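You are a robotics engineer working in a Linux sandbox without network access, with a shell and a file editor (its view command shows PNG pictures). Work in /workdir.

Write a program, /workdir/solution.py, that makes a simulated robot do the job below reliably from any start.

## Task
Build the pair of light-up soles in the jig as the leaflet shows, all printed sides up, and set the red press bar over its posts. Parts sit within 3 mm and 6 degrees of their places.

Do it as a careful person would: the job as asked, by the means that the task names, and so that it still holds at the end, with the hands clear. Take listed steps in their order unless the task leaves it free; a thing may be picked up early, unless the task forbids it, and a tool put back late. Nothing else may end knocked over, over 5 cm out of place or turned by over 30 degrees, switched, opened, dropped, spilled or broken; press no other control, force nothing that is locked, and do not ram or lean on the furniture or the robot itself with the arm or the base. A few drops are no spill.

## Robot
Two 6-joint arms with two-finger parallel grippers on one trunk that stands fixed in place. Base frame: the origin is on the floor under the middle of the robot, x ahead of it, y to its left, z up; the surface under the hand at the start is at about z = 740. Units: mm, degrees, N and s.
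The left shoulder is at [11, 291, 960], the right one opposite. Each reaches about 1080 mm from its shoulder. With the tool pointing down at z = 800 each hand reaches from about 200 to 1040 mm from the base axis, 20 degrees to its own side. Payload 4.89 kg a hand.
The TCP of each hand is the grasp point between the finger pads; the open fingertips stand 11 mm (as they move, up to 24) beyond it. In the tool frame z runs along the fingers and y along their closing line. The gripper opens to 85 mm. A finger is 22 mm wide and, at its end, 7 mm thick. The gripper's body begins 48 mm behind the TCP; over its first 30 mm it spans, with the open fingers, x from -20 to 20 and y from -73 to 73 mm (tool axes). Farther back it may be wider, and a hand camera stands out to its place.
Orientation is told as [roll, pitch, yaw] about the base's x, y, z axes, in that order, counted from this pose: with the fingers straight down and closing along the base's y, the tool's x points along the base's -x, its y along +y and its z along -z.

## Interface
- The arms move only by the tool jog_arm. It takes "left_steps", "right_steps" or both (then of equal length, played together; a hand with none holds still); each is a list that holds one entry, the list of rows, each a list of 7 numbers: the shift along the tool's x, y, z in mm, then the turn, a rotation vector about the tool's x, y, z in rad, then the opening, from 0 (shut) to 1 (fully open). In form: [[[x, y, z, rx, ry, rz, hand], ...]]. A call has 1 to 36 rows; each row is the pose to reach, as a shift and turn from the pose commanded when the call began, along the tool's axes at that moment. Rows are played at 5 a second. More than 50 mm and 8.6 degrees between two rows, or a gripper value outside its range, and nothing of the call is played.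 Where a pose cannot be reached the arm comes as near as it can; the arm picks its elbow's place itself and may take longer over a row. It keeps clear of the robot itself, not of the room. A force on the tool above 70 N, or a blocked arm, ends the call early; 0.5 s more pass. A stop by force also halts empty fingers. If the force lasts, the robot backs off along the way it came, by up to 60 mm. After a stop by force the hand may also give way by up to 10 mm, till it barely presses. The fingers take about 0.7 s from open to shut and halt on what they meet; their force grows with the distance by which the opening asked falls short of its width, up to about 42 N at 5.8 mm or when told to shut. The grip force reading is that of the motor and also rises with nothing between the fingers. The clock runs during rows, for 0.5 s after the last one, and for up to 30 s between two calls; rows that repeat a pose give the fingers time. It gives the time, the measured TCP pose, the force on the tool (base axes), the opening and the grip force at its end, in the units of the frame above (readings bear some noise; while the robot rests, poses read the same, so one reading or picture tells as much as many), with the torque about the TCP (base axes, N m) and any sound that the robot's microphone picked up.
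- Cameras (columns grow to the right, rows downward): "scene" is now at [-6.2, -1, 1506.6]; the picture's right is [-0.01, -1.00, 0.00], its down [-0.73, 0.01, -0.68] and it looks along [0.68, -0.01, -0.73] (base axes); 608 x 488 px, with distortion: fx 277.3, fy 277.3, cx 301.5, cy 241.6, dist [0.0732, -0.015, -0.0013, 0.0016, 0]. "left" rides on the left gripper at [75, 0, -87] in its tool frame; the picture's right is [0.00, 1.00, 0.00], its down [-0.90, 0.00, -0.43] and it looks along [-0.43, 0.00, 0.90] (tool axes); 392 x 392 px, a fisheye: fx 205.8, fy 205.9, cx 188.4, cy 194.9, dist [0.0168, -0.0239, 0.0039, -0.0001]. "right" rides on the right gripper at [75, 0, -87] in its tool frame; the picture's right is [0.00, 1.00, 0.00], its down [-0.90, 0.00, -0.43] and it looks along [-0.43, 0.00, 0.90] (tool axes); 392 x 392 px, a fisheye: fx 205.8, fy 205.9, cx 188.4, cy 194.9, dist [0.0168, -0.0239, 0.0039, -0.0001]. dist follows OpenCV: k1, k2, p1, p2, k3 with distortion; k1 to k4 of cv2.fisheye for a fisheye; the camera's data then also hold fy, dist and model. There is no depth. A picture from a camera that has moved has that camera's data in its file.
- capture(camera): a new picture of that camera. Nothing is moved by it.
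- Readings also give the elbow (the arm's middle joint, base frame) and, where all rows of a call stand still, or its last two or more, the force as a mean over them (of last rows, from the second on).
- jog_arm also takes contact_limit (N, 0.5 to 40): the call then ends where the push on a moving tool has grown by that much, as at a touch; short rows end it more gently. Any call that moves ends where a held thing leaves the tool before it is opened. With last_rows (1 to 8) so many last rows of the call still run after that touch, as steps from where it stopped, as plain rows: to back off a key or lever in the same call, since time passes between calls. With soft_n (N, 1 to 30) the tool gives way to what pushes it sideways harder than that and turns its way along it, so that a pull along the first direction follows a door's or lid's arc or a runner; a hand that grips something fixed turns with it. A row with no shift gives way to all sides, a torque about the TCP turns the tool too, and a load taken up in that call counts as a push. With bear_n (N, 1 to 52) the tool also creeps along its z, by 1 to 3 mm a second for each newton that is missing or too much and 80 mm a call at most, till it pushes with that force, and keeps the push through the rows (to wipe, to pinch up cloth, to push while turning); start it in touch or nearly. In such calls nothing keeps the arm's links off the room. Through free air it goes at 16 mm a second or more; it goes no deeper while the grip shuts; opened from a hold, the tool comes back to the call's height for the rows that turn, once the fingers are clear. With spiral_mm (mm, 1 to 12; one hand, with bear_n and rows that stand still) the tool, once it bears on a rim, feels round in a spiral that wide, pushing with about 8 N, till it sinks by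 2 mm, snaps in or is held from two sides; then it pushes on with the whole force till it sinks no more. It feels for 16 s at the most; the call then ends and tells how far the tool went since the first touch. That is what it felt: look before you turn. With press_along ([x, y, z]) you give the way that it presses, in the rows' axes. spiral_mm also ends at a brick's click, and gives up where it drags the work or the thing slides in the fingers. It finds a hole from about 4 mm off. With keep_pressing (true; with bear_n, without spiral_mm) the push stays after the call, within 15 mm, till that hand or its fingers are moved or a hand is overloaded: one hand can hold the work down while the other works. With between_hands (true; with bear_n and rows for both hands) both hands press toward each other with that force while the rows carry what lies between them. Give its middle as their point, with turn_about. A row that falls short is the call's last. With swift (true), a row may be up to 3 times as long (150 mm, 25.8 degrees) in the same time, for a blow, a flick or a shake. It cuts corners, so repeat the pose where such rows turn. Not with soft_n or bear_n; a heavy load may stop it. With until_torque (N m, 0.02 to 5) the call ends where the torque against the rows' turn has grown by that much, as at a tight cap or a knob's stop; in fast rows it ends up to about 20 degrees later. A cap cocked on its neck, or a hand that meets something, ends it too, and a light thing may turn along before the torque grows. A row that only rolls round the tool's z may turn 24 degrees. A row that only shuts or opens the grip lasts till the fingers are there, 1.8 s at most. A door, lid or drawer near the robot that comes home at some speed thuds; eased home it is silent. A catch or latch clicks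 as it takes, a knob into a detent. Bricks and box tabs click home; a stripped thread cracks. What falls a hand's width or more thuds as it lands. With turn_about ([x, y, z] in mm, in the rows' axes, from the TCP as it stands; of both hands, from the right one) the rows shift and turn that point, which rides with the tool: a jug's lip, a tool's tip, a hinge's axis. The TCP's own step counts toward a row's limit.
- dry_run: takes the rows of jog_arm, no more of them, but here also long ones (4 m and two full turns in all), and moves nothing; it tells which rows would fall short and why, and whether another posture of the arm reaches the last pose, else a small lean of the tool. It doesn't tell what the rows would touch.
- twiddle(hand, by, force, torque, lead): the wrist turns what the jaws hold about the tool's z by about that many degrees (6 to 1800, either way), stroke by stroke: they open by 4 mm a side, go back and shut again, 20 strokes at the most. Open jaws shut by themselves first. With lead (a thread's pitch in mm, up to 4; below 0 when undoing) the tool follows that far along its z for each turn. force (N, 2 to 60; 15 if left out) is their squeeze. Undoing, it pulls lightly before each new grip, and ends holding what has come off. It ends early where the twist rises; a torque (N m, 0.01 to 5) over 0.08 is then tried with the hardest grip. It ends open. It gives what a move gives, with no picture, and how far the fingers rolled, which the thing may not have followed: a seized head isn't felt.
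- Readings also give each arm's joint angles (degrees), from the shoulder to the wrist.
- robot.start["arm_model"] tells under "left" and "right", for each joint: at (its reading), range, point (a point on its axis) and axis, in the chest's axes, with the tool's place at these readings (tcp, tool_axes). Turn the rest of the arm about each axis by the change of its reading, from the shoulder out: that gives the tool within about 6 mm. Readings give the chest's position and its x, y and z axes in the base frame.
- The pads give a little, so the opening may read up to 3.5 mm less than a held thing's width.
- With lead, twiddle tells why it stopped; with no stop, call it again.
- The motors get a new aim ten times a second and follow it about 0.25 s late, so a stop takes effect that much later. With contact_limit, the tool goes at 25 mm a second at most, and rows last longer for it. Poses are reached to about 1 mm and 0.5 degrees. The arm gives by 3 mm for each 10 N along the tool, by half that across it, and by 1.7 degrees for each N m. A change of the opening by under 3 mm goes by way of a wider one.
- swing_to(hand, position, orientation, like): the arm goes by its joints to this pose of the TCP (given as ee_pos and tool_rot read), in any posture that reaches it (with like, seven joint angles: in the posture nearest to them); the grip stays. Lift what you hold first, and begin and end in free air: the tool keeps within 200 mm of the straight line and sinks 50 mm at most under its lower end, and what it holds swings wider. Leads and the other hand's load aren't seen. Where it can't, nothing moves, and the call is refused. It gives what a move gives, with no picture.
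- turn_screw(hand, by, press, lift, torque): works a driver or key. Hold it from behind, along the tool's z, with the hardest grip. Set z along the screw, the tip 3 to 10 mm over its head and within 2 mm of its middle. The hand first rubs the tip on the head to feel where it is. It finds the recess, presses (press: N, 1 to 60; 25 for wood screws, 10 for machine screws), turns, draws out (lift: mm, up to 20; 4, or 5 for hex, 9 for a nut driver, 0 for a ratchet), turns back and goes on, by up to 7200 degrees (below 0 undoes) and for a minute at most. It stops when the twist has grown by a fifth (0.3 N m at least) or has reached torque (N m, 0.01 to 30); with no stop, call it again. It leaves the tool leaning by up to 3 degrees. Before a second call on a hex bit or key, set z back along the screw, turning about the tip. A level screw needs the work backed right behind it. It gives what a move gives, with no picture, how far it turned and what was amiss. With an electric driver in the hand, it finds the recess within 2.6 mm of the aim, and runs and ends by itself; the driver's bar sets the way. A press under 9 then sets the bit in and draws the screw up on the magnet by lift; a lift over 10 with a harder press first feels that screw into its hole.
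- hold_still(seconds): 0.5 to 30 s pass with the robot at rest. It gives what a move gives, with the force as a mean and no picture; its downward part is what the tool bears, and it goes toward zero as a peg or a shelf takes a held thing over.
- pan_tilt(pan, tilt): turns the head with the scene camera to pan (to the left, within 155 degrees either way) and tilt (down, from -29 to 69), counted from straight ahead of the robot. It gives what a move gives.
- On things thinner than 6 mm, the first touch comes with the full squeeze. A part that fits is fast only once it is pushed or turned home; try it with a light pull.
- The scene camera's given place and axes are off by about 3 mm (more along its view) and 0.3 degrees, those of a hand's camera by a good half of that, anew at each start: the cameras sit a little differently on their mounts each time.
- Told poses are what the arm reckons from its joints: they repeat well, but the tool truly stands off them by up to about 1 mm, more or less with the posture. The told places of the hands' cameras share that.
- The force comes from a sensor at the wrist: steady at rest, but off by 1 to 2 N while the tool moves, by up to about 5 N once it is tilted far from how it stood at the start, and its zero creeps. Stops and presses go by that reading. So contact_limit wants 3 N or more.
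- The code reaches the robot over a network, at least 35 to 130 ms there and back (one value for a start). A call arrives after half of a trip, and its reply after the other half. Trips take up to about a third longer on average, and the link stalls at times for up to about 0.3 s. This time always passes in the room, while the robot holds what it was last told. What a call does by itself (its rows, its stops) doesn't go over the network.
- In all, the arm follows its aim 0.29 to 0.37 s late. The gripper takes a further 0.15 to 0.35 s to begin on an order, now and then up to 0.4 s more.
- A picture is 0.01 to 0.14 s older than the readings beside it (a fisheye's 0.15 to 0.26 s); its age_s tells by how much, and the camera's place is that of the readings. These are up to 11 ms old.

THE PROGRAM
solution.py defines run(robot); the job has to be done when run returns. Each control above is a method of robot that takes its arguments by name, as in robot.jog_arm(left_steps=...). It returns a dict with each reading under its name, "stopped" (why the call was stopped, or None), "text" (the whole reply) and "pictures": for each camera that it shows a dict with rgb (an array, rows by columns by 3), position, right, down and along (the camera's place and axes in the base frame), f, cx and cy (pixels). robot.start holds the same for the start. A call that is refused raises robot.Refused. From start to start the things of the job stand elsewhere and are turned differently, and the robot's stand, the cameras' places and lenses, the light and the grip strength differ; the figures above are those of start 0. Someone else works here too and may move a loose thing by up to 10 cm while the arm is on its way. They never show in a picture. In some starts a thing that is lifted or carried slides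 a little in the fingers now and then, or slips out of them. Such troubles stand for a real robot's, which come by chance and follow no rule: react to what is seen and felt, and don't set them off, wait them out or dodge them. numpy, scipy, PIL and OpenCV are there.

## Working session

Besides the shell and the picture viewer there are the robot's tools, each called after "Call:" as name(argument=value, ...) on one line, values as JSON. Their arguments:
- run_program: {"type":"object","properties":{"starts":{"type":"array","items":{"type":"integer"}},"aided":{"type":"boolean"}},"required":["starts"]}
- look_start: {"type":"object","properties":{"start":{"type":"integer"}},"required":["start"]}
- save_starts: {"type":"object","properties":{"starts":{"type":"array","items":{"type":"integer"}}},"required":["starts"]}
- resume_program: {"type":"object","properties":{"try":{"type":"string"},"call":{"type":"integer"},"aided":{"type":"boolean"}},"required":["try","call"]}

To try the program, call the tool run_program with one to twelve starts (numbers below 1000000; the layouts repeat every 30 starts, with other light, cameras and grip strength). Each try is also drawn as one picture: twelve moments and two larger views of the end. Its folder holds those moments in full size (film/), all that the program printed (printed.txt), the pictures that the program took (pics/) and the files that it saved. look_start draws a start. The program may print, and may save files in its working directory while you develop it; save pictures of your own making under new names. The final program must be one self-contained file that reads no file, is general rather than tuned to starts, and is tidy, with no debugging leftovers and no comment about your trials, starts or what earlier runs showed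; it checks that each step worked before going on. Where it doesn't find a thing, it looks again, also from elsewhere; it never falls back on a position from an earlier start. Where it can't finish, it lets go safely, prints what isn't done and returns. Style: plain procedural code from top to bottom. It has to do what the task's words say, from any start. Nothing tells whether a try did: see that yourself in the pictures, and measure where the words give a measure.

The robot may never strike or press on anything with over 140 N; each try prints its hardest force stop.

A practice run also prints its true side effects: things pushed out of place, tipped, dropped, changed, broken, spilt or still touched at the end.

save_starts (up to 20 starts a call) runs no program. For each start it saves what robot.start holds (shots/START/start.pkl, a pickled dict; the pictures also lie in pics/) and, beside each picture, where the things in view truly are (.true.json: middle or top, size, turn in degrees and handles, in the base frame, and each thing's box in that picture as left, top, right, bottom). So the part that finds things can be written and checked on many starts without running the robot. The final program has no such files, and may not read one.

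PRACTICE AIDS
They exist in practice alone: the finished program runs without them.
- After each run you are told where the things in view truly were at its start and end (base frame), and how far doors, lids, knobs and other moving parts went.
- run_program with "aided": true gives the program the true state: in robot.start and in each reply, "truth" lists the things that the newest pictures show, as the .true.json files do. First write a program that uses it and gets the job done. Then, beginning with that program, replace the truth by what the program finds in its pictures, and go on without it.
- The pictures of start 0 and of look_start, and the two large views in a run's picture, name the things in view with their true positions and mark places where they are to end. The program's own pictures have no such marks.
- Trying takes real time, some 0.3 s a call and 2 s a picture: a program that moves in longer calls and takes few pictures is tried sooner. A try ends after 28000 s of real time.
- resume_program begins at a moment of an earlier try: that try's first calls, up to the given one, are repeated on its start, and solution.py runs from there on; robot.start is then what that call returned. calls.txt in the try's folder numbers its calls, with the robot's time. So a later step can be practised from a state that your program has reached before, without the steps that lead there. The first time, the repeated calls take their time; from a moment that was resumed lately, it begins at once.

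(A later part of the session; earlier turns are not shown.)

```bash
cd /workdir && cat src/e_work.py src/z_dev.py; cat build.sh lg.sh ed.py
```

```text
# ---------------------------------------------------------------- grasping

# Where the fingers may take a part, the best first: how far along it, and its width there.
GRIPS = {'outsole': [(-28.0, 58.5), (38.0, 73.0), (-55.0, 59.0)], 'midsole': [(-28.0, 50.7), (38.0, 65.0)],
         'insole': [(-28.0, 50.7), (38.0, 65.0)], 'light module': [(0.0, 22.0)], 'arch support': [(0.0, 16.0)],
         'toe cushion': [(0.0, 34.0)], 'press bar': [(0.0, 28.0)]}
# The height of the fingertips over a held part's underside.
TIPS = {'outsole': 9.0, 'light module': 7.0, 'arch support': 6.5, 'toe cushion': 7.0, 'midsole': 3.0, 'insole': 1.6,
        'press bar': 11.0}
LOAD = {'outsole': 120.0, 'midsole': 115.0, 'insole': 115.0, 'press bar': 115.0}
FINGER_PLAY, SQUEEZE = 4.5, 7.0
# A finger's thickness and half its width, by the height over its tip.
FINGER = ([0, 8, 9, 36, 45, 60], [7.5, 7.5, 13.5, 13.5, 31, 31], [11, 11, 11, 11, 14, 20])


def grip_in_part(kind, along, turn, width, lean=0.0):
    """The hand's pose in the part's frame. A leaning hand has the lowest corner of its pads near
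    the part's middle."""
    if not lean:
        return np.array([along, 0, TIPS[kind] + tip_reach(width), turn, 0, 0])
    corner = within([along, 0, 0, turn], [2.5 * np.sign(lean), 0, 2.5, 0, lean])
    return within(corner, [-11 * np.sign(lean), 0, tip_reach(width)])


def room_map(view, kind, side, pose):
    """A function that gives the distance of points from whatever lies on the table round a part."""
    grid = ground_grid(pose[:2] - 130, pose[:2] + 130, TABLE, 1.0)
    others = ((colour_layer(view, 'table') < 0.3) & (view['clear'] > 0)).astype(np.uint8)
    outline = footprint(kind, side, 1.5)[0]
    for piece in np.array_split(np.argsort(outline[:, 0]), 6 if kind in SOLES else 1):
        ends = np.abs(outline[:, 0] - outline[piece, 0].mean()) <= np.ptp(outline[piece, 0]) / 2 + 5
        cover(view, others, carry(pose, np.vstack([at_height(outline[ends], z) for z in (0, HEIGHT[kind])])))
    taken = cv2.morphologyEx(sample(others, project(view, grid), cv2.INTER_NEAREST), cv2.MORPH_OPEN,
                             np.ones((3, 3), np.uint8))
    room = cv2.distanceTransform(1 - taken, cv2.DIST_L2, 5) - cv2.distanceTransform(taken, cv2.DIST_L2, 5)
    return lambda points: sample(room, (points[None, :, :2] - grid[0, 0, :2])[..., ::-1])[0]


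def hits_post(rig, hand, pose, opening):
    """Whether the gripper at this pose would meet one of the jig's posts."""
    posts = carry(relative(pose, rig['jig'][hand]),
                  [(POST_X, y, z) for y in (-POST_Y, POST_Y) for z in (POST_TOP, POST_TOP - 15, POST_TOP - 30)])
    x, y, z = np.abs(posts[:, 0]), np.abs(posts[:, 1]), posts[:, 2] + tip_reach(opening)
    thickness, half_width = (np.interp(z, FINGER[0], sizes) for sizes in FINGER[1:])
    fingers = (z > -3) & (x < half_width + 6) & (y < opening / 2 + thickness + 6)
    body = np.linalg.norm(posts[:, None] - OPEN_HAND[:4, :3], axis=2) < OPEN_HAND[:4, 3] + 8
    return bool(fingers.any() or body.any())


def seating_pose(rig, hand, kind, side, held, width):
    """The hand's pose that puts the held part into its seat, or None if the arm can't reach it.
    `held` is the part's pose in the hand's frame."""
    place, options = seat(rig, hand, kind, side), []
    for turn in range(0, 360, SYMMETRY.get(kind, 360)):
        pose = hand_for(place + [0, 0, 0, turn, 0, 0], held)
        if feasible(rig, hand, pose, hand_balls(width, LOAD.get(kind, 0))):
            pose = unwound(rig, hand, pose)
            awkward = abs(wrap(pose[3] - place[3])) if kind != 'press bar' else abs(posture(rig, hand, pose)[1])
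            options.append((awkward, pose))
    return min(options, key=lambda option: option[0])[1] if options else None


def hand_for(place, held):
    """The hand's pose that brings the held part to the place, with the fingertips level."""
    pose = numbers(frame(*place) @ np.linalg.inv(frame(*held)))
    pose[5] = 0.0
    return pose + np.r_[place[:3] - within(pose, held)[:3], 0, 0, 0]


def plan_grasp(rig, kind, side, pose, room=None, hands=tuple(SIDES)):
    """The best way to take a part that belongs on this side. A direct grasp can put it into its
    seat; after any other it has to be set down where it is easier to take."""
    level = np.r_[pose[:4], 0, 0]
    outline = footprint(kind, side)[0]
    plans = []
    for hand, (rank, (along, width)), turn in itertools.product(
            hands, enumerate(GRIPS[kind]), range(0, 360, 15 if kind in INSERTS else 180)):
        square = kind == 'toe cushion' or turn % 180 == 0
        if not square:
            width = np.ptp(outline @ frame(0, 0, 0, turn)[:2, 1])
        opening = width + 2 * FINGER_PLAY
        for lean in (0, 10, -10, 18, -18, 26, 34, 42) if kind in INSERTS else (0,):
            grip = grip_in_part(kind, along, turn, width, lean)
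            goal = unwound(rig, hand, within(level, grip))
            if not feasible(rig, hand, goal, hand_balls(opening), FULL_STRETCH - 3 if lean else EASY_STRETCH) \
                    or hits_post(rig, hand, goal, opening):
                continue
            direct = square and not lean and seating_pose(
                rig, hand, kind, side, relative(grip, np.zeros(6)), width) is not None
            length, wrist = posture(rig, hand, goal)
            cost = (0 if direct else 30) + abs(lean) / 4 + abs(wrist) / 60 + length / 100 + max(0, length - 770) / 10
            cost += 6 * rank + (0 if square else 3 + abs(wrap(turn, 90)) / 4)
            if room is not None:
                tips = [(x, s * y, -tip_reach(width)) for x in (-11, -4, 4, 11) for s in (1, -1)
                        for y in (opening / 2, opening / 2 + 7)]
                space = room(carry(goal, tips)).min()
                cost += 2 * np.clip(6 - space, 0, 6) + 12 * np.clip(0.5 - space, 0, 4)
            cost += 25 * sum(np.linalg.norm(failed[:2] - goal[:2]) < 12 and abs(wrap(failed[3] - goal[3], 180)) < 20
                             for failed in rig['failed_grasps'])
            plans.append(dict(hand=hand, grip=grip, width=width, direct=direct, cost=cost))
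            break
    return min(plans, key=lambda plan: plan['cost']) if plans else None


def is_holding(rig, hand, width):
    return width - 4.5 < gap(rig, hand) < width + 2.0


def grasp(rig, kind, side, pose, plan, top_view):
    """Take the part. Gives its pose in the hand's frame, or None with the hand empty and up."""
    hand, width = plan['hand'], plan['width']
    goal = within(np.r_[pose[:4], 0, 0], plan['grip'])
    hover = max(TABLE + 34, pose[2] + HEIGHT[kind] + 10) - pose[2] - TIPS[kind]
    if not travel(rig, hand, lifted(goal, goal[2] + hover), opening=width + 2 * FINGER_PLAY, rest=3):
        rig['failed_grasps'].append(goal)
        return None
    view, model = look(rig, hand), edge_model(kind, side)
    tilt = 0.2 if kind not in ('midsole', 'insole') and np.abs(pose[4:]).max() < 1 else 2.0
    pose, quality = fit([top_view, view], model, pose, (3, 3, 4, 3, tilt, tilt), reaches=(5, 3, 2, 1.5))
    if fit([view], model, pose, np.full(6, 0.2), reaches=(1.5,))[1] < LEAST_QUALITY - 0.1:
        return None
    if kind == 'toe cushion':
        pose[3] = goal[3] - plan['grip'][3]
    goal = unwound(rig, hand, within(np.r_[pose[:4], 0, 0], plan['grip']))
    goal[2] += within(pose, [plan['grip'][0], 0, 0])[2] - pose[2]
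    move(rig, hand, lifted(goal, goal[2] + hover - 3), step=3.0)
    if touch_down(rig, hand, goal[2], step=3.0) or tcp(rig, hand)[2] < goal[2] + 1.0:
        move(rig, hand, opening=width - SQUEEZE, rest=5)
        if is_holding(rig, hand, width):
            held = relative(tcp(rig, hand), pose)
            if move(rig, hand, lifted(rig['aim'][hand], goal[2] + 15), step=5.0) and is_holding(rig, hand, width):
                return held
        set_opening(rig, hand, width + 2 * FINGER_PLAY)
    rig['failed_grasps'].append(goal)
    rise(rig, hand)
    return None


def measure_held(rig, hand, kind, side, held, view):
    """The part's pose in the hand's frame, or None if it isn't seen there. The pads set an insert
    straight; any part may have slid along them or swung between them."""
    model = edge_model(kind, side)
    in_hand = dict(view, camera=np.linalg.inv(frame(*tcp(rig, hand))) @ view['camera'])
    if kind in INSERTS:
        model[:, 6:] *= kind != 'arch support'
        yaw = held[3] if kind == 'toe cushion' else held[3] - wrap(held[3], 180)
        held, sway = np.array([held[0], 0, held[2], yaw, held[4], 0]), (0.3, 0.1)
    else:
        sway = 2.0, 3.0
    sat, quality = fit([in_hand], model, held, (0.6, sway[0], 0.25, sway[1], 0.3, 0.3), reaches=(3, 2, 1.5, 1.5))
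    if quality > 0.72:
        return sat
    fits = [fit([in_hand], model, held + [x, 0, z, 0, 0, 0], (3, sway[0], 2, sway[1], 5, 1), reaches=(6, 4, 2.5, 1.5))
            for x, z in ((0, 0), (-4, 0), (4, 0), (0, -4))]
    slid, slid_quality = max(fits, key=lambda entry: entry[1])
    if max(quality, slid_quality) < LEAST_QUALITY - 0.1:
        return None
    return slid if slid_quality > quality + 0.15 else sat


# ---------------------------------------------------------------- seating

# How far over its seat a part first meets the edge of its recess, or the bar its posts.
ENTRY = {'outsole': 5.0, 'light module': 5.0, 'arch support': 5.0, 'toe cushion': 5.0, 'midsole': 10.0,
         'insole': 3.0, 'press bar': 20.5}


def measure_outsole(rig, hand, side, view):
    """Note how the outsole lies in its cavity, which leaves it some play."""
    filled = [kind for kind in INSERTS if (kind, side) in rig['done']]
    guess = within(rig['jig'][hand], rig['outsoles'].get(side, seat_in_jig(rig, 'outsole', side)))
    pose, quality = fit([view], edge_model('outsole', side, filled), guess, (1, 1, 0.15, 1, 0.1, 0.1), reaches=(2.5, 1.5, 1.5))
    if quality > LEAST_QUALITY:
        found = relative(rig['jig'][hand], pose)
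        rig['outsoles'][side] = np.r_[found[:2], CAVITY_FLOOR, found[3], 0, 0]


def wiggle(rig, hand, radius, turn, force):
    """Bear down lightly and feel round in a spiral, rocking about the vertical, and come back."""
    middle = rig['aim'][hand]
    shares = np.r_[np.linspace(0.3, 1, 12), np.ones(6), 0.6, 0.3, 0, 0]
    angles = np.arange(len(shares)) * 2 * np.pi / 7.5
    move(rig, hand, *(middle + share * np.array([radius * np.cos(a), radius * np.sin(a), 0, turn * np.sin(0.6 * a), 0, 0])
                      for share, a in zip(shares, angles)), bear_n=force)


def insert(rig, kind, side, hand, held, width):
    """Bring the held part into its seat. True once it is as deep as the fingers let it go."""
    load = LOAD.get(kind, 0)
    for _ in range(3):
        goal = seating_pose(rig, hand, kind, side, held, width)
        if goal is None:
            return False
        hover = lifted(goal, goal[2] + ENTRY[kind] + (20 if kind in INSERTS else 10))
        if np.linalg.norm(rig['aim'][hand][:2] - goal[:2]) < 10:
            move(rig, hand, lifted(rig['aim'][hand], hover[2]), hover, step=8.0, rest=2)
        else:
            travel(rig, hand, hover, load, rest=2)
        if not is_holding(rig, hand, width):
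            return False
        view = look(rig, hand)
        held = measure_held(rig, hand, kind, side, held, view)
        if held is None:
            return False
        if kind in INSERTS:
            outline = footprint(kind, grow=2.0)[0]
            cover(view, view['clear'], carry(within(tcp(rig, hand), held),
                                             np.vstack([at_height(outline, z) for z in (0, HEIGHT[kind])])))
            measure_outsole(rig, hand, side, view)
        goal = seating_pose(rig, hand, kind, side, held, width)
        if goal is None:
            return False
        tips = relative(held, [0, 0, -tip_reach(width)])[2]
        depth = ENTRY[kind] if kind == 'press bar' else min(ENTRY[kind], tips)
        deep_enough = goal[2] + ENTRY[kind] - max(depth - 1.5, depth / 2)
        move(rig, hand, lifted(goal, goal[2] + ENTRY[kind] + 1.0), step=5.0, rest=1)
        move(rig, hand, rest=6 + int(depth / 2.5), bear_n=5.0)
        if tcp(rig, hand)[2] > deep_enough and is_holding(rig, hand, width):
            wiggle(rig, hand, 1.3, 0.6 if load else 1.5, 4.0)
        if tcp(rig, hand)[2] > deep_enough and is_holding(rig, hand, width):
            move(rig, hand, rest=3, bear_n=9.0, spiral_mm=3.0)
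        print('      entered', round(goal[2] + ENTRY[kind] - tcp(rig, hand)[2], 1), 'of', round(depth, 1), 'goal', goal, 'off', (tcp(rig, hand) - goal)[[0, 1, 3]])
        if tcp(rig, hand)[2] <= deep_enough:
            return True
    return False


def let_go(rig, hand, width):
    set_opening(rig, hand, width + 4.5)
    move(rig, hand, lifted(rig['aim'][hand], rig['aim'][hand][2] + 15), step=5.0)


def check_seat(rig, hand, kind, side):
    """Look at a seat. Gives the part's pose in the seat's frame, or None if it isn't there."""
    place = seat(rig, hand, kind, side)
    view = look_down_on(rig, hand, place if kind == 'press bar' else seat(rig, hand, 'outsole', side),
                        TRAVEL + (60 if kind == 'press bar' else 0))
    spread = (2, 2, 0.5, 3, 1, 1) if kind in INSERTS else (2, 2, 3, 2, 2, 2)
    pose, quality = fit([view], edge_model(kind, side, seated=True), place, spread, reaches=(4, 2.5, 1.5, 1.5))
    if quality < LEAST_QUALITY:
        return None
    offset = relative(place, pose)
    if kind not in ('insole', 'press bar'):
        measure_outsole(rig, hand, side, view)
    return offset


def free_place(rig, hand, kind, side, pose, held, lean):
    """A free place on the table where this hand can set the held part down and a hand can take it
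    from for its seat. Gives the part's pose there."""
    view = rig['overview']
    grid = ground_grid(WORK_LOW, WORK_HIGH, TABLE, 5.0)
    blue = (sample(colour_layer(view, 'table'), project(view, grid)) > 0.4).astype(np.uint8)
    for other in rig['set_down']:
        blue[np.linalg.norm(grid[..., :2] - other[:2], axis=-1) < other[2]] = 0
    room = cv2.distanceTransform(np.pad(blue, 1), cv2.DIST_L2, 5)[1:-1, 1:-1] * 5.0
    need = LOAD.get(kind, 35) + 25
    places = grid[::4, ::4][room[::4, ::4] > need]
    cost = np.linalg.norm(places[:, :2] - pose[:2], axis=1) + np.linalg.norm(places[:, :2] - rig['jig'][hand][:2], axis=1)
    for place in places[np.argsort(cost)][:200]:
        for yaw in ((pose[3],) if lean else ()) + (rig['jig'][hand][3], 60, -60):
            there = np.r_[place, yaw, 0, 0]
            goal = hand_for(there, held)
            if feasible(rig, hand, goal, hand_balls(load=LOAD.get(kind, 0)), EASY_STRETCH - 10, 25) \
                    and not hits_post(rig, hand, goal, FULL_OPENING):
                onward = plan_grasp(rig, kind, side, there)
                if onward is not None and onward['direct'] and onward['cost'] < 12:
                    return there
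    return None


def set_down(rig, hand, kind, side, pose, held, width):
    """Put the held part down on a free place of the table, from where it is taken anew."""
    place = free_place(rig, hand, kind, side, pose, held, abs(rig['aim'][hand][4]) > 5)
    if place is None:
        place = pose
    goal = hand_for(place, held)
    travel(rig, hand, lifted(goal, goal[2] + 30), LOAD.get(kind, 0))
    if is_holding(rig, hand, width):
        touch_down(rig, hand, goal[2] - 3, force=3.0, step=3.0)
    let_go(rig, hand, width + 4)
    rig['set_down'].append((*place[:2], LOAD.get(kind, 20) + 15))
    return place


# ---------------------------------------------------------------- the job


def open_sides(rig, kind):
    return [side for side in (['left'] if kind == 'press bar' else SIDES) if (kind, side) not in rig['done']]


def choose_side(rig, kind, pose):
    """The open seat that suits a part at this pose best, with an eye on the next part of its kind."""
    sides = open_sides(rig, kind)

    def cost(side, at):
        plan = plan_grasp(rig, kind, side, at)
        return plan['cost'] if plan else 100.0

    if len(sides) == 1:
        return sides[0]
    others = spots(rig, kind)[:1]
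    return min(sides, key=lambda side: cost(side, pose) + sum(
        cost(rest, other) for other in others for rest in sides if rest != side))


def build_in(rig, kind, rough):
    """Try to bring the part near a rough pose into its seat. True if that went as planned."""
    plan = plan_grasp(rig, kind, choose_side(rig, kind, rough), rough)
    hand = plan['hand'] if plan else min(SIDES, key=lambda h: np.linalg.norm(rig['shoulders'][h][:2] - rough[:2]))
    for _ in range(3):
        view = look_down_on(rig, hand, rough, TRAVEL + (50 if kind == 'press bar' else 0))
        found = identify(rig, view, kind, rough)
        if found is None:
            return False
        side, pose = found
        if kind not in SOLES:
            side = choose_side(rig, kind, pose)
        room = room_map(view, kind, side, pose) if pose[2] < TABLE + 5 else None
        plan = plan_grasp(rig, kind, side, pose, room)
        if plan is None or (kind, side) in rig['done']:
            return False
        if plan['hand'] == hand and np.linalg.norm(pose[:2] - rough[:2]) < 30:
            break
        hand, rough = plan['hand'], pose
    else:
        return False
    held = grasp(rig, kind, side, pose, plan, view)
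    if held is None:
        spots(rig, kind).insert(0, pose)
        return True
    if not plan['direct']:
        spots(rig, kind).insert(0, set_down(rig, hand, kind, side, pose, held, plan['width']))
        return True
    inserted = insert(rig, kind, side, hand, held, plan['width'])
    let_go(rig, hand, plan['width'])
    offset = check_seat(rig, hand, kind, side)
    if offset is not None:
        rig['done'].append((kind, side))
    return offset is not None


def do_step(rig, kind):
    """Bring every part of one kind into its seat."""
    for _ in range(8):
        if not open_sides(rig, kind):
            return True
        if not spots(rig, kind):
            survey(rig)
        if spots(rig, kind) and not build_in(rig, kind, spots(rig, kind).pop(0)):
            survey(rig)
    return not open_sides(rig, kind)


def run(robot):
    start = robot.start
    rig = dict(robot=robot, reading=start, aim={}, opening={hand: FULL_OPENING for hand in SIDES},
               mount={hand: np.zeros(6) for hand in SIDES}, jig={}, leaflet=None, head_shift=np.zeros(2),
               outsoles={}, done=[], failed_grasps=[], adrift=set(),
               shoulders={hand: np.add(start['chest position'], start['arm_model'][hand]['point'][0])
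                          for hand in SIDES})
    for hand in SIDES:
        rig['aim'][hand] = tcp(rig, hand)
    rough = find_fixtures(rig)
    if rough is None or not all(any(calibrate(rig, hand, rough) for _ in range(3)) for hand in ('left', 'right')):
        print('Not done: the jig was not found.')
        return
    rig['head_shift'] = rig['jig']['left'][:2] - rough[:2]
    rig['overview']['camera'][:2, 3] += rig['head_shift']
    if rig['leaflet'] is not None:
        rig['leaflet'][:2] += rig['head_shift']
    for kind in STEPS:
        if not do_step(rig, kind):
            print('Not done:', kind)
            break
    for hand in SIDES:
        park(rig, hand)


# ======================= development logging =======================
import pickle as _pk, time as _time
np.set_printoptions(precision=2, suppress=True, linewidth=220)
_D = dict(rig=None, n=0, fits=[])
import builtins as _b
_log = open('log.txt', 'w')
def print(*a):
    _b.print(*a, file=_log, flush=True)
    if str(a[0]).startswith(('Not done', 'END')): _b.print(*a)
def _t(): return f"[{_D['rig']['reading']['t']:.0f}s c{_D.get('calls',0)}]" if _D['rig'] else ''
def _f(v):
    if isinstance(v, np.ndarray): return '(' + ' '.join(f'{x:.2f}'.rstrip('0').rstrip('.') for x in v.ravel()[:12]) + ')'
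    if isinstance(v, dict): return '' if ('image' in v or 'robot' in v) else '{' + ' '.join(f'{k}={_f(x)}' for k, x in v.items()) + '}'
    if isinstance(v, (tuple, list)): return '[' + ' '.join(_f(x) for x in v) + ']'
    if isinstance(v, float): return f'{v:.2f}'
    return '' if callable(v) else str(v)
def _notes(r): return [l[:200] for l in r['text'].split('\n') if l and not l.startswith(('left_', 'right_', 'left joints', 'right joints', 'chest', 'head pan', 't:', 'stopped in'))]
def _wrap(name, pre=False, extra=None):
    f = globals()[name]
    def g(*a, **k):
        if a and isinstance(a[0], dict) and 'robot' in a[0]: _D['rig'] = a[0]
        if pre and name == 'build_in': _pk.dump(({x: y for x, y in a[0].items() if x not in ('robot', 'reading')}, a[1:], _D['n']), open(f"rig{_D['calls']}.pkl", 'wb'))
        if pre: print(_t(), '>', name, _f(a), _f(k))
        r = f(*a, **k)
        print(_t(), ' ', name, '' if pre else _f([x for x in a if isinstance(x, str)]), '->', _f(r), extra(a, r) if extra else '')
        return r
    globals()[name] = g
_fit = fit
def fit(views, model, guess, spread, *a, **k):
    r = _fit(views, model, guess, spread, *a, **k)
    print('        fit', [v.get('n') for v in views], _f(r[0]), f'q={r[1]:.2f}')
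    _D['fits'].append(([(v.get('n'), v['camera']) for v in views], model, np.array(guess), spread, k, r))
    return r
_mv = make_view
def make_view(picture, *a, **k):
    v = _mv(picture, *a, **k); _D['n'] += 1; v['n'] = _D['n']
    _pk.dump((picture, [np.copy(x) if isinstance(x, np.ndarray) else x for x in a], k), open(f"view{_D['n']}.pkl", 'wb'))
    return v
_move = move
def move(rig, hand, *poses, **k):
    _D['rig'] = rig
    ok = _move(rig, hand, *poses, **k); r = rig['reading']
    if not ok or 'contact_limit' in k or 'bear_n' in k or (not poses):
        print('      move', hand, 'spiral' if 'spiral_mm' in k else 'bear' if 'bear_n' in k else 'touch' if 'contact_limit' in k else '', 'ok' if ok else 'STOP', _f(tcp(rig, hand)), 'want', _f(poses[-1]) if poses else '', 'F', r[hand + '_contact_force'], 'T', r[hand + '_wrist_torque'], 'gap', gap(rig, hand),
              (r['stopped'] or '')[:90] if 'as much as was asked' not in (r['stopped'] or '') else '', _notes(r) or '')
    elif _notes(r): print('      NOTE', _notes(r))
    return ok
for _n in ('build_in', 'set_down', 'insert'): _wrap(_n, pre=True)
for _n in ('identify', 'grasp', 'measure_held', 'check_seat', 'find_fixtures', 'survey') + EXTRA_LOG: 
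    if _n in globals(): _wrap(_n)
_wrap('calibrate', extra=lambda a, r: _f(a[0]['jig'].get(a[1])) + _f(a[0]['mount'][a[1]]) + _f(a[0]['leaflet']))
_grasp = grasp
def grasp(rig, kind, side, pose, plan, *a):
    print('      plan', _f(plan)); return _grasp(rig, kind, side, pose, plan, *a)
class _Counter:
    def __init__(s, r): s.r = r; s.start = r.start; s.Refused = r.Refused
    def __getattr__(s, n):
        f = getattr(s.r, n)
        def g(**k):
            _D['calls'] = _D.get('calls', 0) + 1
            return f(**k)
        return g
_run = run
def run(robot):
    try: _run(_Counter(robot))
    finally:
        _pk.dump(_D['fits'], open('fits.pkl', 'wb'))
        print('END', _t(), len(_D['rig']['done']), 'done; views', _D['n'], 'cpu', round(_time.process_time()))
#!/bin/bash
# build.sh dev|final
cd /workdir
cat src/a_shapes.py src/b_sight.py src/c_arms.py src/d_find.py src/e_work.py > core.py
if [ "$1" = dev ]; then (cat core.py; echo "EXTRA_LOG = ($2)"; cat src/z_dev.py) > solution.py; else cp core.py solution.py; fi
python3 -c "import ast,sys; ast.parse(open('/workdir/solution.py').read())" && echo built
#!/bin/bash
# lg.sh RUN_START from to [f]
d=$(ls -d /workdir/runs/$1); f=$d/log.txt; [ -f $f ] || f=$d/printed.txt
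awk -v a=$2 -v b=$3 '{ if (match($0, /^\[[0-9]+s c[0-9]+\]/)) { t=substr($0,2)+0 } if (t>=a && t<=b) print }' $f | grep -v '^\.\.\.' | grep -v "build_in  ->" | { if [ -z "$4" ]; then grep -v '^        fit'; else cat; fi; } | sed 's/ T \[[^]]*\]//; s/stopped in row [0-9]* ([a-z]* hand)//' | cut -c1-${W:-200}
def sub(path, old, new, count=1):
    s = open(path).read()
    assert s.count(old) >= 1, (path, old)
    open(path, 'w').write(s.replace(old, new) if count == 0 else s.replace(old, new, count))
def between(path, a, b, new):
    s = open(path).read()
    i = s.index(a); j = s.index(b, i) if b else len(s)
    open(path, 'w').write(s[:i] + new + s[j:])
A, B, Cc, D, E, Z = ['src/' + n for n in ('a_shapes.py', 'b_sight.py', 'c_arms.py', 'd_find.py', 'e_work.py', 'z_dev.py')]
```

```bash
cd /workdir && ls runs | tail -20; ls runs/010_start0 | head -30; ./lg.sh 010_start0 0 500 | cut -c1-170 | head -230
```

```text
003_start0
004_start0
005_start0
006_start0
007_start0
007_start30
007_start60
008_start0
009_start0
009_start1
009_start2
009_start3
010_start0
010_start1
010_start11
010_start2
010_start3
010_start5
010_start6
010_start7
calls.txt
film
film.png
fits.pkl
pics
printed.txt
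rig105.pkl
rig126.pkl
rig144.pkl
rig162.pkl
rig180.pkl
rig198.pkl
rig218.pkl
rig238.pkl
rig258.pkl
rig29.pkl
rig47.pkl
rig67.pkl
rig86.pkl
solution.py
view1.pkl
view10.pkl
view11.pkl
view12.pkl
view13.pkl
view14.pkl
view15.pkl
view16.pkl
view17.pkl
view18.pkl
[7s c5]   survey [] ->  
[7s c5]   find_fixtures [] -> (670.2 52.2 740 1 0 0) 
      move left touch STOP (624.2 50.3 776.7 0.2 -0.1 0.1) want (624.18 50.45 771.77 -0 0 0) F [0.5, -0.1, 1.1] gap 4.4  
[28s c16]   calibrate [left] -> True (664.13 50.16 739.93 -0.01 0 0)(-0.2 -0.31 2.17 -0.02 -0.05 0.1)(897.08 54.08 740 0 0 0)
      move right touch STOP (623.7 46.8 777.2 -0.1 0 0.1) want (623.57 46.89 771.77 -0.03 0 0) F [-0.1, 0.4, 0.0] gap 5.6  
[55s c29]   calibrate [right] -> True (665.59 49.84 740.43 0.02 0 0)(2.96 1.68 0.31 -0.1 -0.05 -0.24)(897.08 54.08 740 0 0 0)
[55s c29] > build_in [ outsole (740.76 -146.24 740 -12 0 0)] {}
[59s c31]   identify [outsole] -> [left (747.34 -146.63 740.28 -9.96 -0.06 -0.03)] 
      plan {hand=right grip=(-28 0 27.7 0 0 0) width=58.50 direct=True cost=6.42}
      move right touch ok (720 -141.8 768.2 -9.9 0 0.1) want (719.74 -141.67 767.85 -9.96 0 0) F [-0.7, 0.0, -0.7] gap 68.0  
      move right  ok (720 -141.8 768.4 -9.9 0 0.2) want  F [-0.9, 0.1, -0.5] gap 58.8  
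[68s c37]   grasp [outsole left] -> (27.72 -0.05 -28.21 -0.06 -0.07 -0.21) 
[68s c37] > insert [ outsole left right (27.72 -0.05 -28.21 -0.06 -0.07 -0.21) 58.50] {}
[72s c39]   measure_held [right outsole left] -> (27.8 -0.81 -28.17 0.09 -0.07 -0.29) 
      move right bear ok (638 103.1 776.4 0.1 0.1 0.2) want  F [-2.4, -1.2, 3.2] gap 58.8  
      entered 5.2 of 5.0 goal [637.82 103.18 776.64  -0.07   0.07   0.  ] off [ 0.18 -0.08  0.17]
[75s c41]   insert  -> True 
      move right  ok (638 103 773.8 0.1 0.1 0.2) want  F [-1.0, 0.1, -0.7] gap 63.6  
[83s c47]   check_seat [right outsole left] -> (0.06 0.48 0.13 0.02 -0.42 -0.11) 
[83s c47] > build_in [ outsole (761.76 234.76 740 -24 0 0)] {}
[92s c51]   identify [outsole] -> [right (765.94 232.7 740.12 -22.36 -0.04 -0)] 
      plan {hand=left grip=(-28 0 27.7 0 0 0) width=58.50 direct=True cost=6.23}
      move left touch ok (739.8 243.5 767.5 -22.3 -0.3 -0.1) want (739.94 243.42 767.4 -22.34 0 0) F [-0.1, -0.3, 0.8] gap 68.0  
      move left  ok (739.8 243.4 767.9 -22.3 -0.2 0.2) want  F [0.2, -0.3, 1.4] gap 58.8  
[102s c57]   grasp [outsole right] -> (28.02 -0.05 -28.27 -0.04 0.16 -0.21) 
[102s c57] > insert [ outsole right left (28.02 -0.05 -28.27 -0.04 0.16 -0.21) 58.50] {}
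[105s c59]   measure_held [left outsole right] -> (28.06 0.13 -28.1 -0.04 0.17 -0.15) 
      move left bear ok (636.5 -2.7 775.6 -0.3 -0.2 -0.2) want  F [-1.3, 0.5, 6.0] gap 58.8  
      entered 5.4 of 5.0 goal [635.98  -2.49 775.96   0.02  -0.17   0.  ] off [ 0.52 -0.21 -0.32]
[108s c61]   insert  -> True 
      move left  ok (636.5 -2.7 775.7 -0.2 -0.2 -0.1) want  F [0.4, -0.1, 0.2] gap 63.2  
[116s c67]   check_seat [left outsole right] -> (0.07 0 -0.02 -0.17 -0.29 0.09) 
[116s c67] > build_in [ light module (760.59 392.59 740 135 0 0)] {}
[120s c69]   identify [light module] -> [left (768.2 394.57 740.44 131.44 0.01 0)] 
      plan {hand=left grip=(0 0 30.63 180 0 0) width=22.00 direct=True cost=6.94}
      move left touch ok (768.2 394.5 771 -48.5 -0.2 0) want (768.14 394.56 770.86 -48.29 0 0) F [0.1, -0.1, 1.2] gap 30.8  
      move left  ok (768.1 394.5 771.1 -48 -0.2 0) want  F [0.5, 0.2, 0.5] gap 21.6  
[131s c75]   grasp [light module left] -> (-0.12 0.07 -30.87 179.71 -0.19 0.01) 
[131s c75] > insert [ light module left left (-0.12 0.07 -30.87 179.71 -0.19 0.01) 22.00] {}
[134s c77]   measure_held [left light module left] -> (-0.63 -0.16 -30.98 180.01 -0.3 0.03) 
      move left bear ok (610.8 102 784.6 0.1 0 -0.1) want  F [0.4, -0.1, 0.4] gap 21.6  
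      move left bear ok (611 101.9 783 0.1 -0.1 0.3) want (610.8 102 784.6 0.1 0 -0.1) F [-0.3, 0.5, 3.4] gap 21.6  
      entered 4.9 of 5.0 goal [611.   101.91 782.91  -0.01  -0.3    0.  ] off [-0.   -0.01  0.11]
[143s c80]   insert  -> True 
      move left  ok (610.9 101.8 781.9 0.1 -0.2 -0.2) want  F [0.1, 0.1, 0.3] gap 26.4  
[150s c86]   check_seat [left light module left] -> (-0.12 -0.05 -0.05 0.26 1.01 0.02) 
[150s c86] > build_in [ light module (829.59 74.59 740 90 0 0)] {}
[152s c88]   identify [light module] -> [left (838 73.18 739.92 71.2 -0.01 -0.15)] 
      plan {hand=left grip=(0 0 30.63 0 0 0) width=22.00 direct=True cost=8.87}
      move left touch ok (838.3 72.8 770.6 70.6 0 0.1) want (837.77 73.19 770.89 70.47 0 0) F [0.0, 0.1, 0.6] gap 31.6  
      move left  ok (838.3 72.8 770.8 70.6 0 0.1) want  F [0.3, 0.3, 0.6] gap 21.6  
[164s c94]   grasp [light module right] -> (0.2 0.57 -30.54 -0.13 -0.01 -0.31) 
[164s c94] > insert [ light module right left (0.2 0.57 -30.54 -0.13 -0.01 -0.31) 22.00] {}
[167s c96]   measure_held [left light module right] -> (-0.36 -0.12 -30.49 -0 -0.05 0.05) 
      move left bear ok (610.8 -1.8 787.3 -0.2 -0.1 -0.1) want  F [-0.5, 0.8, 3.0] gap 21.6  
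      move left bear ok (610.5 -1.5 783 -0 0 0) want (610.8 -1.8 787.3 -0.2 -0.1 -0.1) F [0.1, 1.6, 2.4] gap 21.6  
      entered 4.4 of 5.0 goal [610.8   -1.54 782.42  -0.23   0.05   0.  ] off [-0.3   0.04  0.23]
[176s c99]   insert  -> True 
      move left  ok (610.7 -1.5 781.8 -0 0 0) want  F [0.1, -0.1, 0.1] gap 26.4  
[183s c105]   check_seat [left light module right] -> (-0.45 -0.29 0.15 0.48 1.22 0.12) 
[183s c105] > build_in [ arch support (765.15 -352.85 740 120 0 0)] {}
[192s c109]   identify [arch support] -> [left (765.51 -349.97 740.63 120 0 0)] 
      plan {hand=right grip=(0 0 30.28 180 0 0) width=16.00 direct=True cost=6.90}
      move right touch ok (765.6 -349.9 771.3 -60 -0.2 0) want (765.84 -349.84 770.97 -60 0 0) F [0.1, 1.3, -1.0] gap 25.2  
      move right  ok (765.5 -349.9 771.3 -60 -0.2 0) want  F [-0.1, 0.5, -1.1] gap 16.0  
[203s c115]   grasp [arch support left] -> (0.01 0.32 -30.61 180 -0.2 -0.01) 
[203s c115] > insert [ arch support left right (0.01 0.32 -30.61 180 -0.2 -0.01) 16.00] {}
[207s c117]   measure_held [right arch support left] -> (0.11 0.05 -30.58 179.98 -0.14 -0.03) 
      move right bear ok (655.5 102 787.7 0.4 -0.2 -0.1) want  F [-1.6, 0.0, 3.8] gap 16.0  
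      move right bear ok (655.5 102.1 783.3 0.6 -0.1 0) want (655.5 102 787.7 0.4 -0.2 -0.1) F [-2.4, 0.7, 2.5] gap 16.0  
      entered 4.7 of 5.0 goal [655.41 101.69 783.02   0.46  -0.14   0.  ] off [0.09 0.41 0.14]
[216s c120]   insert  -> True 
      move right  ok (655.5 102.1 783.3 0.6 -0.1 0) want  F [-0.7, 0.5, -0.5] gap 20.0  
[224s c126]   check_seat [right arch support left] -> (0.11 -0 -0.4 0.18 -0.13 0.02) 
[224s c126] > build_in [ arch support (930.15 -232.85 740 15 0 0)] {}
[227s c128]   identify [arch support] -> [left (928.17 -231.44 739.65 33.49 0.02 0.02)] 
      plan {hand=right grip=(0 0 30.28 0 0 0) width=16.00 direct=True cost=9.31}
      move right touch ok (928.3 -231.8 770 33.4 0.1 0.2) want (928.26 -231.43 769.98 33.4 0 0) F [-1.0, 0.4, -0.3] gap 25.2  
      move right  ok (928.3 -231.8 770.3 33.4 0.1 0.1) want  F [-0.9, 0.1, 0.2] gap 16.0  
[237s c134]   grasp [arch support right] -> (0.22 0.28 -30.61 0 -0.11 -0.05) 
[237s c134] > insert [ arch support right right (0.22 0.28 -30.61 0 -0.11 -0.05) 16.00] {}
[240s c136]   measure_held [right arch support right] -> (0.41 0.08 -30.38 -0.01 -0.29 0.02) 
      move right bear ok (654.8 -2.6 782.5 -0.4 0.1 0) want  F [-1.1, -0.3, 4.2] gap 16.0  
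      entered 5.3 of 5.0 goal [654.82  -2.27 782.81  -0.42   0.29   0.  ] off [-0.02 -0.33  0.02]
[244s c138]   insert  -> True 
      move right  ok (654.8 -2.6 782.6 -0.4 0 0) want  F [-0.2, 0.4, 0.0] gap 20.8  
[252s c144]   check_seat [right arch support right] -> (-0.01 0.07 -0.02 0.07 -0.11 -0.07) 
[252s c144] > build_in [ toe cushion (940.1 -309.9 740 0 0 0)] {}
[258s c146]   identify [toe cushion] -> [left (942.79 -306.9 739.3 0.04 -0.01 0.02)] 
      plan {hand=right grip=(0 0 29.83 0 0 0) width=34.00 direct=True cost=9.00}
      move right touch ok (942.4 -306.7 769.3 0.3 0.1 0) want (942.51 -306.99 769.65 0.04 0 0) F [-0.7, 0.4, 0.3] gap 43.2  
      move right  ok (942.4 -306.6 769.2 0.3 0.1 0) want  F [-1.5, 0.1, -0.2] gap 34.1  
[270s c152]   grasp [toe cushion left] -> (0.16 -0.39 -29.38 -0.26 -0.14 0.02) 
[270s c152] > insert [ toe cushion left right (0.16 -0.39 -29.38 -0.26 -0.14 0.02) 34.00] {}
[274s c154]   measure_held [right toe cushion left] -> (0.37 0.2 -29.34 -0.26 -0.14 0.02) 
      move right bear ok (706.3 102.7 781.3 0.7 0 0.2) want  F [-2.6, -0.3, 5.1] gap 34.1  
      entered 5.5 of 5.0 goal [706.09 102.   781.77   0.72   0.14   0.  ] off [ 0.21  0.7  -0.02]
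[278s c156]   insert  -> True 
      move right  ok (706.3 102.6 781.4 0.7 0.1 0.2) want  F [-1.6, 0.4, -0.5] gap 38.7  
[286s c162]   check_seat [right toe cushion left] -> (-0.06 0.2 -0.99 0.01 -0.18 -0.14) 
[286s c162] > build_in [ toe cushion (781.1 -6.9 740 0 0 0)] {}
[288s c164]   identify [toe cushion] -> [left (782.8 -5.74 741.45 -0.1 -0.03 -0)] 
      plan {hand=right grip=(0 0 29.83 0 0 0) width=34.00 direct=True cost=15.90}
      move right touch ok (783.1 -5.6 770.3 0.1 0.1 -0.2) want (782.77 -5.79 770.56 -0.1 0 0) F [-0.9, 0.3, -0.1] gap 43.2  
      move right  ok (783.1 -5.6 770.2 0.1 0.1 -0.2) want  F [-0.5, 0.2, -0.1] gap 33.5  
[298s c170]   grasp [toe cushion right] -> (-0.28 -0.08 -29.47 -0.2 -0.09 0.16) 
[298s c170] > insert [ toe cushion right right (-0.28 -0.08 -29.47 -0.2 -0.09 0.16) 34.00] {}
[300s c172]   measure_held [right toe cushion right] -> (-0.21 0.12 -29.8 -0.2 0.07 0.01) 
      move right bear ok (706 -2.8 781.9 -0.3 0.1 -0.1) want  F [-1.0, 0.2, 3.4] gap 33.5  
      entered 5.3 of 5.0 goal [706.14  -2.6  782.24  -0.21  -0.07   0.  ] off [-0.14 -0.2  -0.09]
[304s c174]   insert  -> True 
      move right  ok (706.1 -2.8 781.9 -0.3 0.1 -0.1) want  F [-0.2, 0.8, -0.4] gap 38.7  
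[312s c180]   check_seat [right toe cushion right] -> (0.16 -0.13 -1.16 0.01 0.03 -0.24) 
[312s c180] > build_in [ midsole (642.66 -256.34 756 0 0 0)] {}
[316s c182]   identify [midsole] -> [right (645.43 -254.57 756.3 -1.6 -0.08 0)] 
      plan {hand=right grip=(-28 0 23.26 0 0 0) width=50.70 direct=True cost=4.78}
      move right touch ok (617.3 -253.6 779.7 -1.6 0.2 0.1) want (617.44 -253.86 779.65 -1.59 0 0) F [-0.4, 0.6, -0.4] gap 60.1  
      move right  ok (617.4 -253.7 779.8 -1.6 0.2 0.2) want  F [-0.6, 0.3, 0.2] gap 50.8  
[324s c188]   grasp [midsole right] -> (28.13 -0.24 -23.31 0.01 -0.21 -0.08) 
[324s c188] > insert [ midsole right right (28.13 -0.24 -23.31 0.01 -0.21 -0.08) 50.70] {}
[327s c190]   measure_held [right midsole right] -> (28.22 0.97 -23.15 0.83 -0.26 -0.11) 
      move right bear ok (637.9 -2.8 788.1 -1.2 0 -0.1) want  F [-1.5, -0.6, 4.0] gap 50.8  
      entered 2.6 of 3.0 goal [637.7   -3.21 780.72  -1.19   0.27   0.  ] off [ 0.2   0.41 -0.01]
[331s c192]   insert  -> True 
      move right  ok (637.9 -2.8 788.2 -1.2 0.1 -0.1) want  F [-0.6, 0.4, -0.7] gap 55.6  
[338s c198]   check_seat [right midsole right] -> (0.9 0.12 4.67 -0.02 1.33 -0.69) 
[338s c198] > build_in [ midsole (573.66 409.66 756 -18 0 0)] {}
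[346s c202]   identify [midsole] -> [left (572.59 403.29 756.14 -19.47 -0.06 -0.02)] 
      plan {hand=left grip=(-28 0 23.26 0 0 0) width=50.70 direct=True cost=4.30}
      move left touch ok (546 412.3 779.4 -19.4 -0.2 0) want (546.34 412.51 779.66 -19.43 0 0) F [0.3, 0.1, 0.7] gap 60.5  
      move left  ok (546 412.3 779.6 -19.4 -0.2 0) want  F [0.1, 0.0, 0.7] gap 50.4  
[355s c208]   grasp [midsole left] -> (28.17 0.3 -23.36 -0.03 0.33 -0.13) 
[355s c208] > insert [ midsole left left (28.17 0.3 -23.36 -0.03 0.33 -0.13) 50.70] {}
[358s c210]   measure_held [left midsole left] -> (27.34 -1.61 -23.38 -2.01 0.33 -0.07) 
      move left bear ok (636.7 102.8 787.3 2.3 -0.1 0) want  F [0.2, 0.3, 3.7] gap 50.4  
      entered 2.9 of 3.0 goal [637.15 103.3  780.16   2.34  -0.33   0.  ] off [-0.45 -0.5  -0.04]
[362s c212]   insert  -> True 
      move left  ok (637.1 102.8 786.3 2.3 -0.1 0) want  F [0.5, -0.2, 0.5] gap 55.6  
[369s c218]   check_seat [left midsole left] -> (0.7 -0.3 4.75 0.12 1.1 0.16) 
[369s c218] > build_in [ insole (639.66 -349.34 756 -6 0 0)] {}
[377s c222]   identify [insole] -> [left (640.26 -347.25 756.21 -4.76 -0.01 0.01)] 
      plan {hand=right grip=(-28 0 21.86 0 0 0) width=50.70 direct=True cost=4.48}
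      move right touch ok (612.5 -345.1 778.7 -4.8 0.2 0.1) want (612.66 -344.97 778.33 -4.71 0 0) F [0.9, -0.1, -0.6] gap 60.5  
      move right  ok (612.4 -345.1 779 -4.8 0.1 0.1) want  F [0.6, -0.1, 0.0] gap 51.6  
[386s c228]   grasp [insole left] -> (28.28 0.15 -22.64 0.09 0.21 0.29) 
[386s c228] > insert [ insole left right (28.28 0.15 -22.64 0.09 0.21 0.29) 50.70] {}
[390s c230]   measure_held [right insole left] -> (28.72 -0.7 -22.51 -0.08 -0.09 0.2) 
      move right bear ok (637.6 102.8 788 0.7 0.2 0) want  F [-0.5, -0.6, 5.7] gap 51.6  
      entered 2.0 of 2.3 goal [637.48 102.64 786.99   0.53   0.09   0.  ] off [0.12 0.16 0.17]
[393s c232]   insert  -> True 
      move right  ok (637.6 102.8 788.1 0.7 0.2 0) want  F [0.6, 0.8, -0.3] gap 55.6  
[401s c238]   check_seat [right insole left] -> (-0.44 0.72 -0.61 -0.23 -0.29 0.13) 
[401s c238] > build_in [ insole (603.66 496.66 756 -18 0 0)] {}
[409s c242]   identify [insole] -> [right (601.33 491.5 756.38 -16.46 -0.03 -0.04)] 
      plan {hand=left grip=(-28 0 21.86 0 0 0) width=50.70 direct=True cost=4.74}
      move left touch ok (574.5 499.9 777.9 -16.4 0 -0.2) want (574.46 499.34 778 -16.39 0 0) F [0.8, -0.2, 0.6] gap 60.5  
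      move left  ok (574.5 499.8 778 -16.4 -0.1 -0.2) want  F [0.6, -0.1, 0.7] gap 51.2  
[418s c248]   grasp [insole right] -> (28.05 -0.36 -21.99 0.02 0.25 -0.18) 
[418s c248] > insert [ insole right left (28.05 -0.36 -21.99 0.02 0.25 -0.18) 50.70] {}
[422s c250]   measure_held [left insole right] -> (28.51 0.78 -21.95 -0.05 0.31 -0.08) 
      move left bear ok (635.6 -3.1 787.2 -0.1 -0.3 -0.1) want  F [0.0, 0.7, 5.4] gap 51.2  
      entered 1.5 of 1.5 goal [635.71  -3.01 785.74  -0.33  -0.31   0.  ] off [-0.11 -0.09  0.23]
[425s c252]   insert  -> True 
      move left  ok (635.6 -3.1 787.3 -0.1 -0.5 -0.1) want  F [0.6, 0.0, 0.5] gap 55.2  
[433s c258]   check_seat [left insole right] -> (0.05 -0.12 -0.54 0.32 -0.04 -0.67) 
[433s c258] > build_in [ press bar (695.64 -506.36 740 147 0 0)] {}
[442s c262]   identify [press bar] -> [left (699.71 -503.12 740.5 146.36 -0.03 -0.01)] 
      plan {hand=right grip=(0 0 34.23 180 0 0) width=28.00 direct=True cost=5.58}
      move right touch ok (699.7 -502.9 774.4 -33.5 0 0.1) want (699.99 -503.16 774.61 -33.65 0 0) F [0.0, 0.5, -0.3] gap 37.2  
      move right  ok (699.7 -503 774.4 -33.5 -0.1 0.2) want  F [-2.4, 1.5, 3.3] gap 27.9  
[451s c268]   grasp [press bar left] -> (0.28 -0.09 -34.02 179.85 -0.3 0.19) 
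[451s c268] > insert [ press bar left right (0.28 -0.09 -34.02 179.85 -0.3 0.19) 28.00] {}
[456s c270]   measure_held [right press bar left] -> (-0.59 -0.69 -34.26 179.87 -0.15 0.17) 
      move right bear ok (620.3 50.1 802.8 90 -0.2 -0.2) want  F [0.3, -0.1, 2.7] gap 27.9  
      entered 20.9 of 20.5 goal [619.9   50.32 803.19  90.14  -0.15   0.  ] off [ 0.4  -0.22 -0.14]
[461s c272]   insert  -> True 
      move right  ok (620.2 50.1 802.8 90.1 -0.2 0) want  F [-0.7, -0.4, -0.4] gap 32.4  
[470s c278]   check_seat [right press bar left] -> (-0.47 -0.27 -0.17 0.07 -0.27 0.24) 
END [474s c279] 13 done; views 59 cpu 20
```

```bash
cd /workdir && cat ov.py t_scene.py truth.py t_dims.py; nproc; free -g | head -2
```

```text
"""ov.py RUN view[:k] ... : overlay of the k-th fit whose last view is `view`"""
import sys, pickle, numpy as np, cv2
import core as C
def load_view(run, n):
    pic, a, k = pickle.load(open(f'{run}/view{n}.pkl', 'rb'))
    return C.make_view(pic, *a[:3]), pic
def overlay(view, model, pose, size=480, pad=14, raw=None, marks=True):
    pts, found, across, hit = C.trace_edges(view, model, pose[:6], 1.5)
    eye = C.relative(pose[:6], view['camera'][:3, 3])[:2]
    facing = ((eye - model[:, :2]) * model[:, 2:4]).sum(1) > 0
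    allp = C.at_height(model[:, :2], np.where(facing, model[:, 4], model[:, 5])); allp = allp[np.isfinite(allp[:, 2])]
    px = C.project(view, C.carry(pose[:6], allp))
    lo, hi = np.maximum(px.min(0) - pad, 0), np.minimum(px.max(0) + pad, view['image'].shape[1::-1])
    c, r = (lo + hi) / 2, (hi - lo).max() / 2
    s = size / (2 * r)
    M = np.array([[s, 0, size / 2 - s * c[0]], [0, s, size / 2 - s * c[1]]])
    img = cv2.warpAffine(np.clip(view['image'], 0, 255).astype(np.uint8), M, (size, size), flags=cv2.INTER_CUBIC)
    if marks:
        m = cv2.warpAffine(view['clear'] * 255, M, (size, size), flags=cv2.INTER_NEAREST)
        cs, _ = cv2.findContours(m, cv2.RETR_LIST, cv2.CHAIN_APPROX_NONE); cv2.drawContours(img, cs, -1, (0, 255, 255), 1)
        for p in px: cv2.circle(img, tuple(np.round((M @ [*p, 1]) * 8).astype(int)), 10, (255, 0, 0), -1, cv2.LINE_AA, 3)
        for p in found[hit]: cv2.circle(img, tuple(np.round((M @ [*p, 1]) * 8).astype(int)), 8, (255, 255, 0), -1, cv2.LINE_AA, 3)
    return img
def sheet(tiles, cols=3, path='v/m.png'):
    while len(tiles) % cols: tiles.append(np.zeros_like(tiles[0]))
    cv2.imwrite(path, np.vstack([np.hstack(tiles[i:i + cols]) for i in range(0, len(tiles), cols)])[..., ::-1])
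if __name__ == '__main__':
    import glob
    run = glob.glob(f'runs/{sys.argv[1]}*')[0]
    fits = pickle.load(open(f'{run}/fits.pkl', 'rb'))
    tiles = []
    for a in sys.argv[2:]:
        raw = a.endswith('r'); a = a.rstrip('r')
        n, k = (list(map(int, a.split(':'))) + [0])[:2]
        v, pic = load_view(run, n)
        fs = [f for f in fits if f[0][-1][0] == n]
        if not fs or k == 99:
            img = cv2.resize(np.clip(v['image'], 0, 255).astype(np.uint8), (480, 480), interpolation=cv2.INTER_CUBIC); q = 0
        else:
            f = fs[k]; v['camera'] = f[0][-1][1]; q = f[5][1]
            img = overlay(v, f[1], f[5][0], marks=not raw)
        cv2.putText(img, f'{a} q={q:.2f}', (4, 16), 0, 0.5, (255, 255, 255), 1); tiles.append(img)
    sheet(tiles, min(3, len(tiles)))
from per import *
from truth import things
import pickle,time,collections,sys
res=collections.defaultdict(list)
for s in range(0,40):
    pic=pickle.load(open(f'shots/{s}/start.pkl','rb'))['pictures']['scene']; T=things(s)
    t0=time.time(); v=make_view(pic)
    lf=detect(v,'leaflet',(700,-200),(1100,450),5,count=1)[0]; jg=detect(v,'jig',(400,-200),(900,450),4,count=1)[0]
    v=make_view(pic,leaflet=lf[1])
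    tl=[t for t in T if t['name']=='leaflet']
    line=f"{s} jig {jg[0]:.2f} {jg[1][[0,1,3]].round().astype(int)} leaf {lf[0]:.2f} {lf[1][[0,1,3]].round().astype(int)}"+(f" true {tl[0]['centre'][0]-96} {tl[0]['centre'][1]} {tl[0]['yaw']+90}" if tl else '')
    for k in STEPS:
        tr=[t for t in T if k in t['name']]
        M=detect(v,k,(380,-600),(1060,760),3,base=16 if k in('midsole','insole') else 0)
        for t in tr:
            d=[np.linalg.norm(m[1][:2]-t['centre'][:2]) for m in M]; i=int(np.argmin(d))
            if d[i]<20:
                res[k,'hit'].append(M[i][0]); res[k,'err'].append(d[i]); res[k,'yaw'].append(abs(wrap(M[i][1][3]-t['yaw']-(0 if k=='press bar' else 90),SYMMETRY.get(k,360))))
            if d[i]>=20 or i>=len(tr): line+=f" [{k} rank {i} d {d[i]:.0f}]"
        res[k,'false'].append(max([m[0] for m in M if min(np.linalg.norm(m[1][:2]-t['centre'][:2]) for t in tr)>25]+[0]))
    if s<30: print(line)
print(time.time()-t0)
for k in sorted(res): print(k,np.percentile(res[k],[0,10,50,90,100]).round(2))
import json,numpy as np
def things(s):
    seen={}
    for c in ['scene','left','right']:
        for t in json.load(open(f'shots/{s}/pics/000_{c}.true.json'))['things']:
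            seen[(t['name'],tuple(t['centre']))]=t
    return list(seen.values())
import pickle, glob, sys, numpy as np, core as C, ov
from scipy.optimize import least_squares
np.set_printoptions(precision=2, suppress=True, linewidth=200)
kind = sys.argv[1]
ref = C.edge_model(kind)
inst = []
for run in sorted(sum((glob.glob(f'runs/{p}*') for p in sys.argv[2:]), [])):
    fits = pickle.load(open(run + '/fits.pkl', 'rb'))
    for f in fits:
        if len(f[0]) == 2 and abs(f[1][:, 0].max() - ref[:, 0].max()) < 0.4 and abs(f[1][:, 1].max() - ref[:, 1].max()) < 0.4 and f[5][1] > 0.6 and f[5][0][2] < 744:
            vs = [ov.load_view(run, n)[0] for n, _ in f[0]]
            inst.append((run, vs, np.r_[f[5][0][:4], 0, 0]))
print(len(inst))
hx, hy, r = C.INSERTS[kind]
def points(d, nrm, grp, sgn):
    # d: hx hy r h disc
    rr = d[2] if kind == 'light module' else d[1]
    ax = d[0] if kind != 'toe cushion' else d[1]
    out = np.where(grp[:, None] == 2, nrm * d[4], sgn * [ax - rr, d[1] - rr] + rr * nrm)
    return np.c_[out, np.where(grp == 0, 0, d[3])]
d = np.array([hx, hy, r, C.HEIGHT[kind], 6.45])
obs = []
for i, (run, vs, p) in enumerate(inst):
    for v in vs:
        for m, disc in ((ref[ref[:, 4] == 0], False), (ref[ref[:, 4] > 0], True)):
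            if not len(m): continue
            pts, found, across, hit = C.trace_edges(v, m, p, 2)
            idx = [np.argmin(np.linalg.norm(m[:, :2] - q[:2], axis=1)) for q in pts]
            nrm = m[idx, 2:4]
            grp = np.full(len(pts), 2) if disc else (pts[:, 2] > 0).astype(int)
            core = (pts[:, :2] - r * nrm) / np.maximum([hx - r, hy - r], 1e-6)
            obs.append((i, v, nrm[hit], grp[hit], core[hit], found[hit], across[hit]))
def res(x):
    out = []
    for i, v, nrm, grp, core, found, across in obs:
        p = np.r_[x[5 + 4 * i: 9 + 4 * i], 0, 0]
        out.append(((C.project(v, C.carry(p, points(x[:5], nrm, grp, core))) - found) * across).sum(1))
    return np.r_[np.concatenate(out), 0.1 * (x - x0)]
x0 = np.r_[d, np.concatenate([p[:4] for _, _, p in inst])]
s = least_squares(res, x0, loss='cauchy', f_scale=0.3)
print(d, '->', s.x[:5], 'rms', np.median(np.abs(s.fun)) * 1.48, np.median(np.abs(res(x0))) * 1.48)
for i, (run, vs, p) in enumerate(inst): print(run, p[:4], s.x[5 + 4 * i: 9 + 4 * i] - p[:4])
2
               total        used        free      shared  buff/cache   available
Mem:               3           0           3           0           0           3
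```

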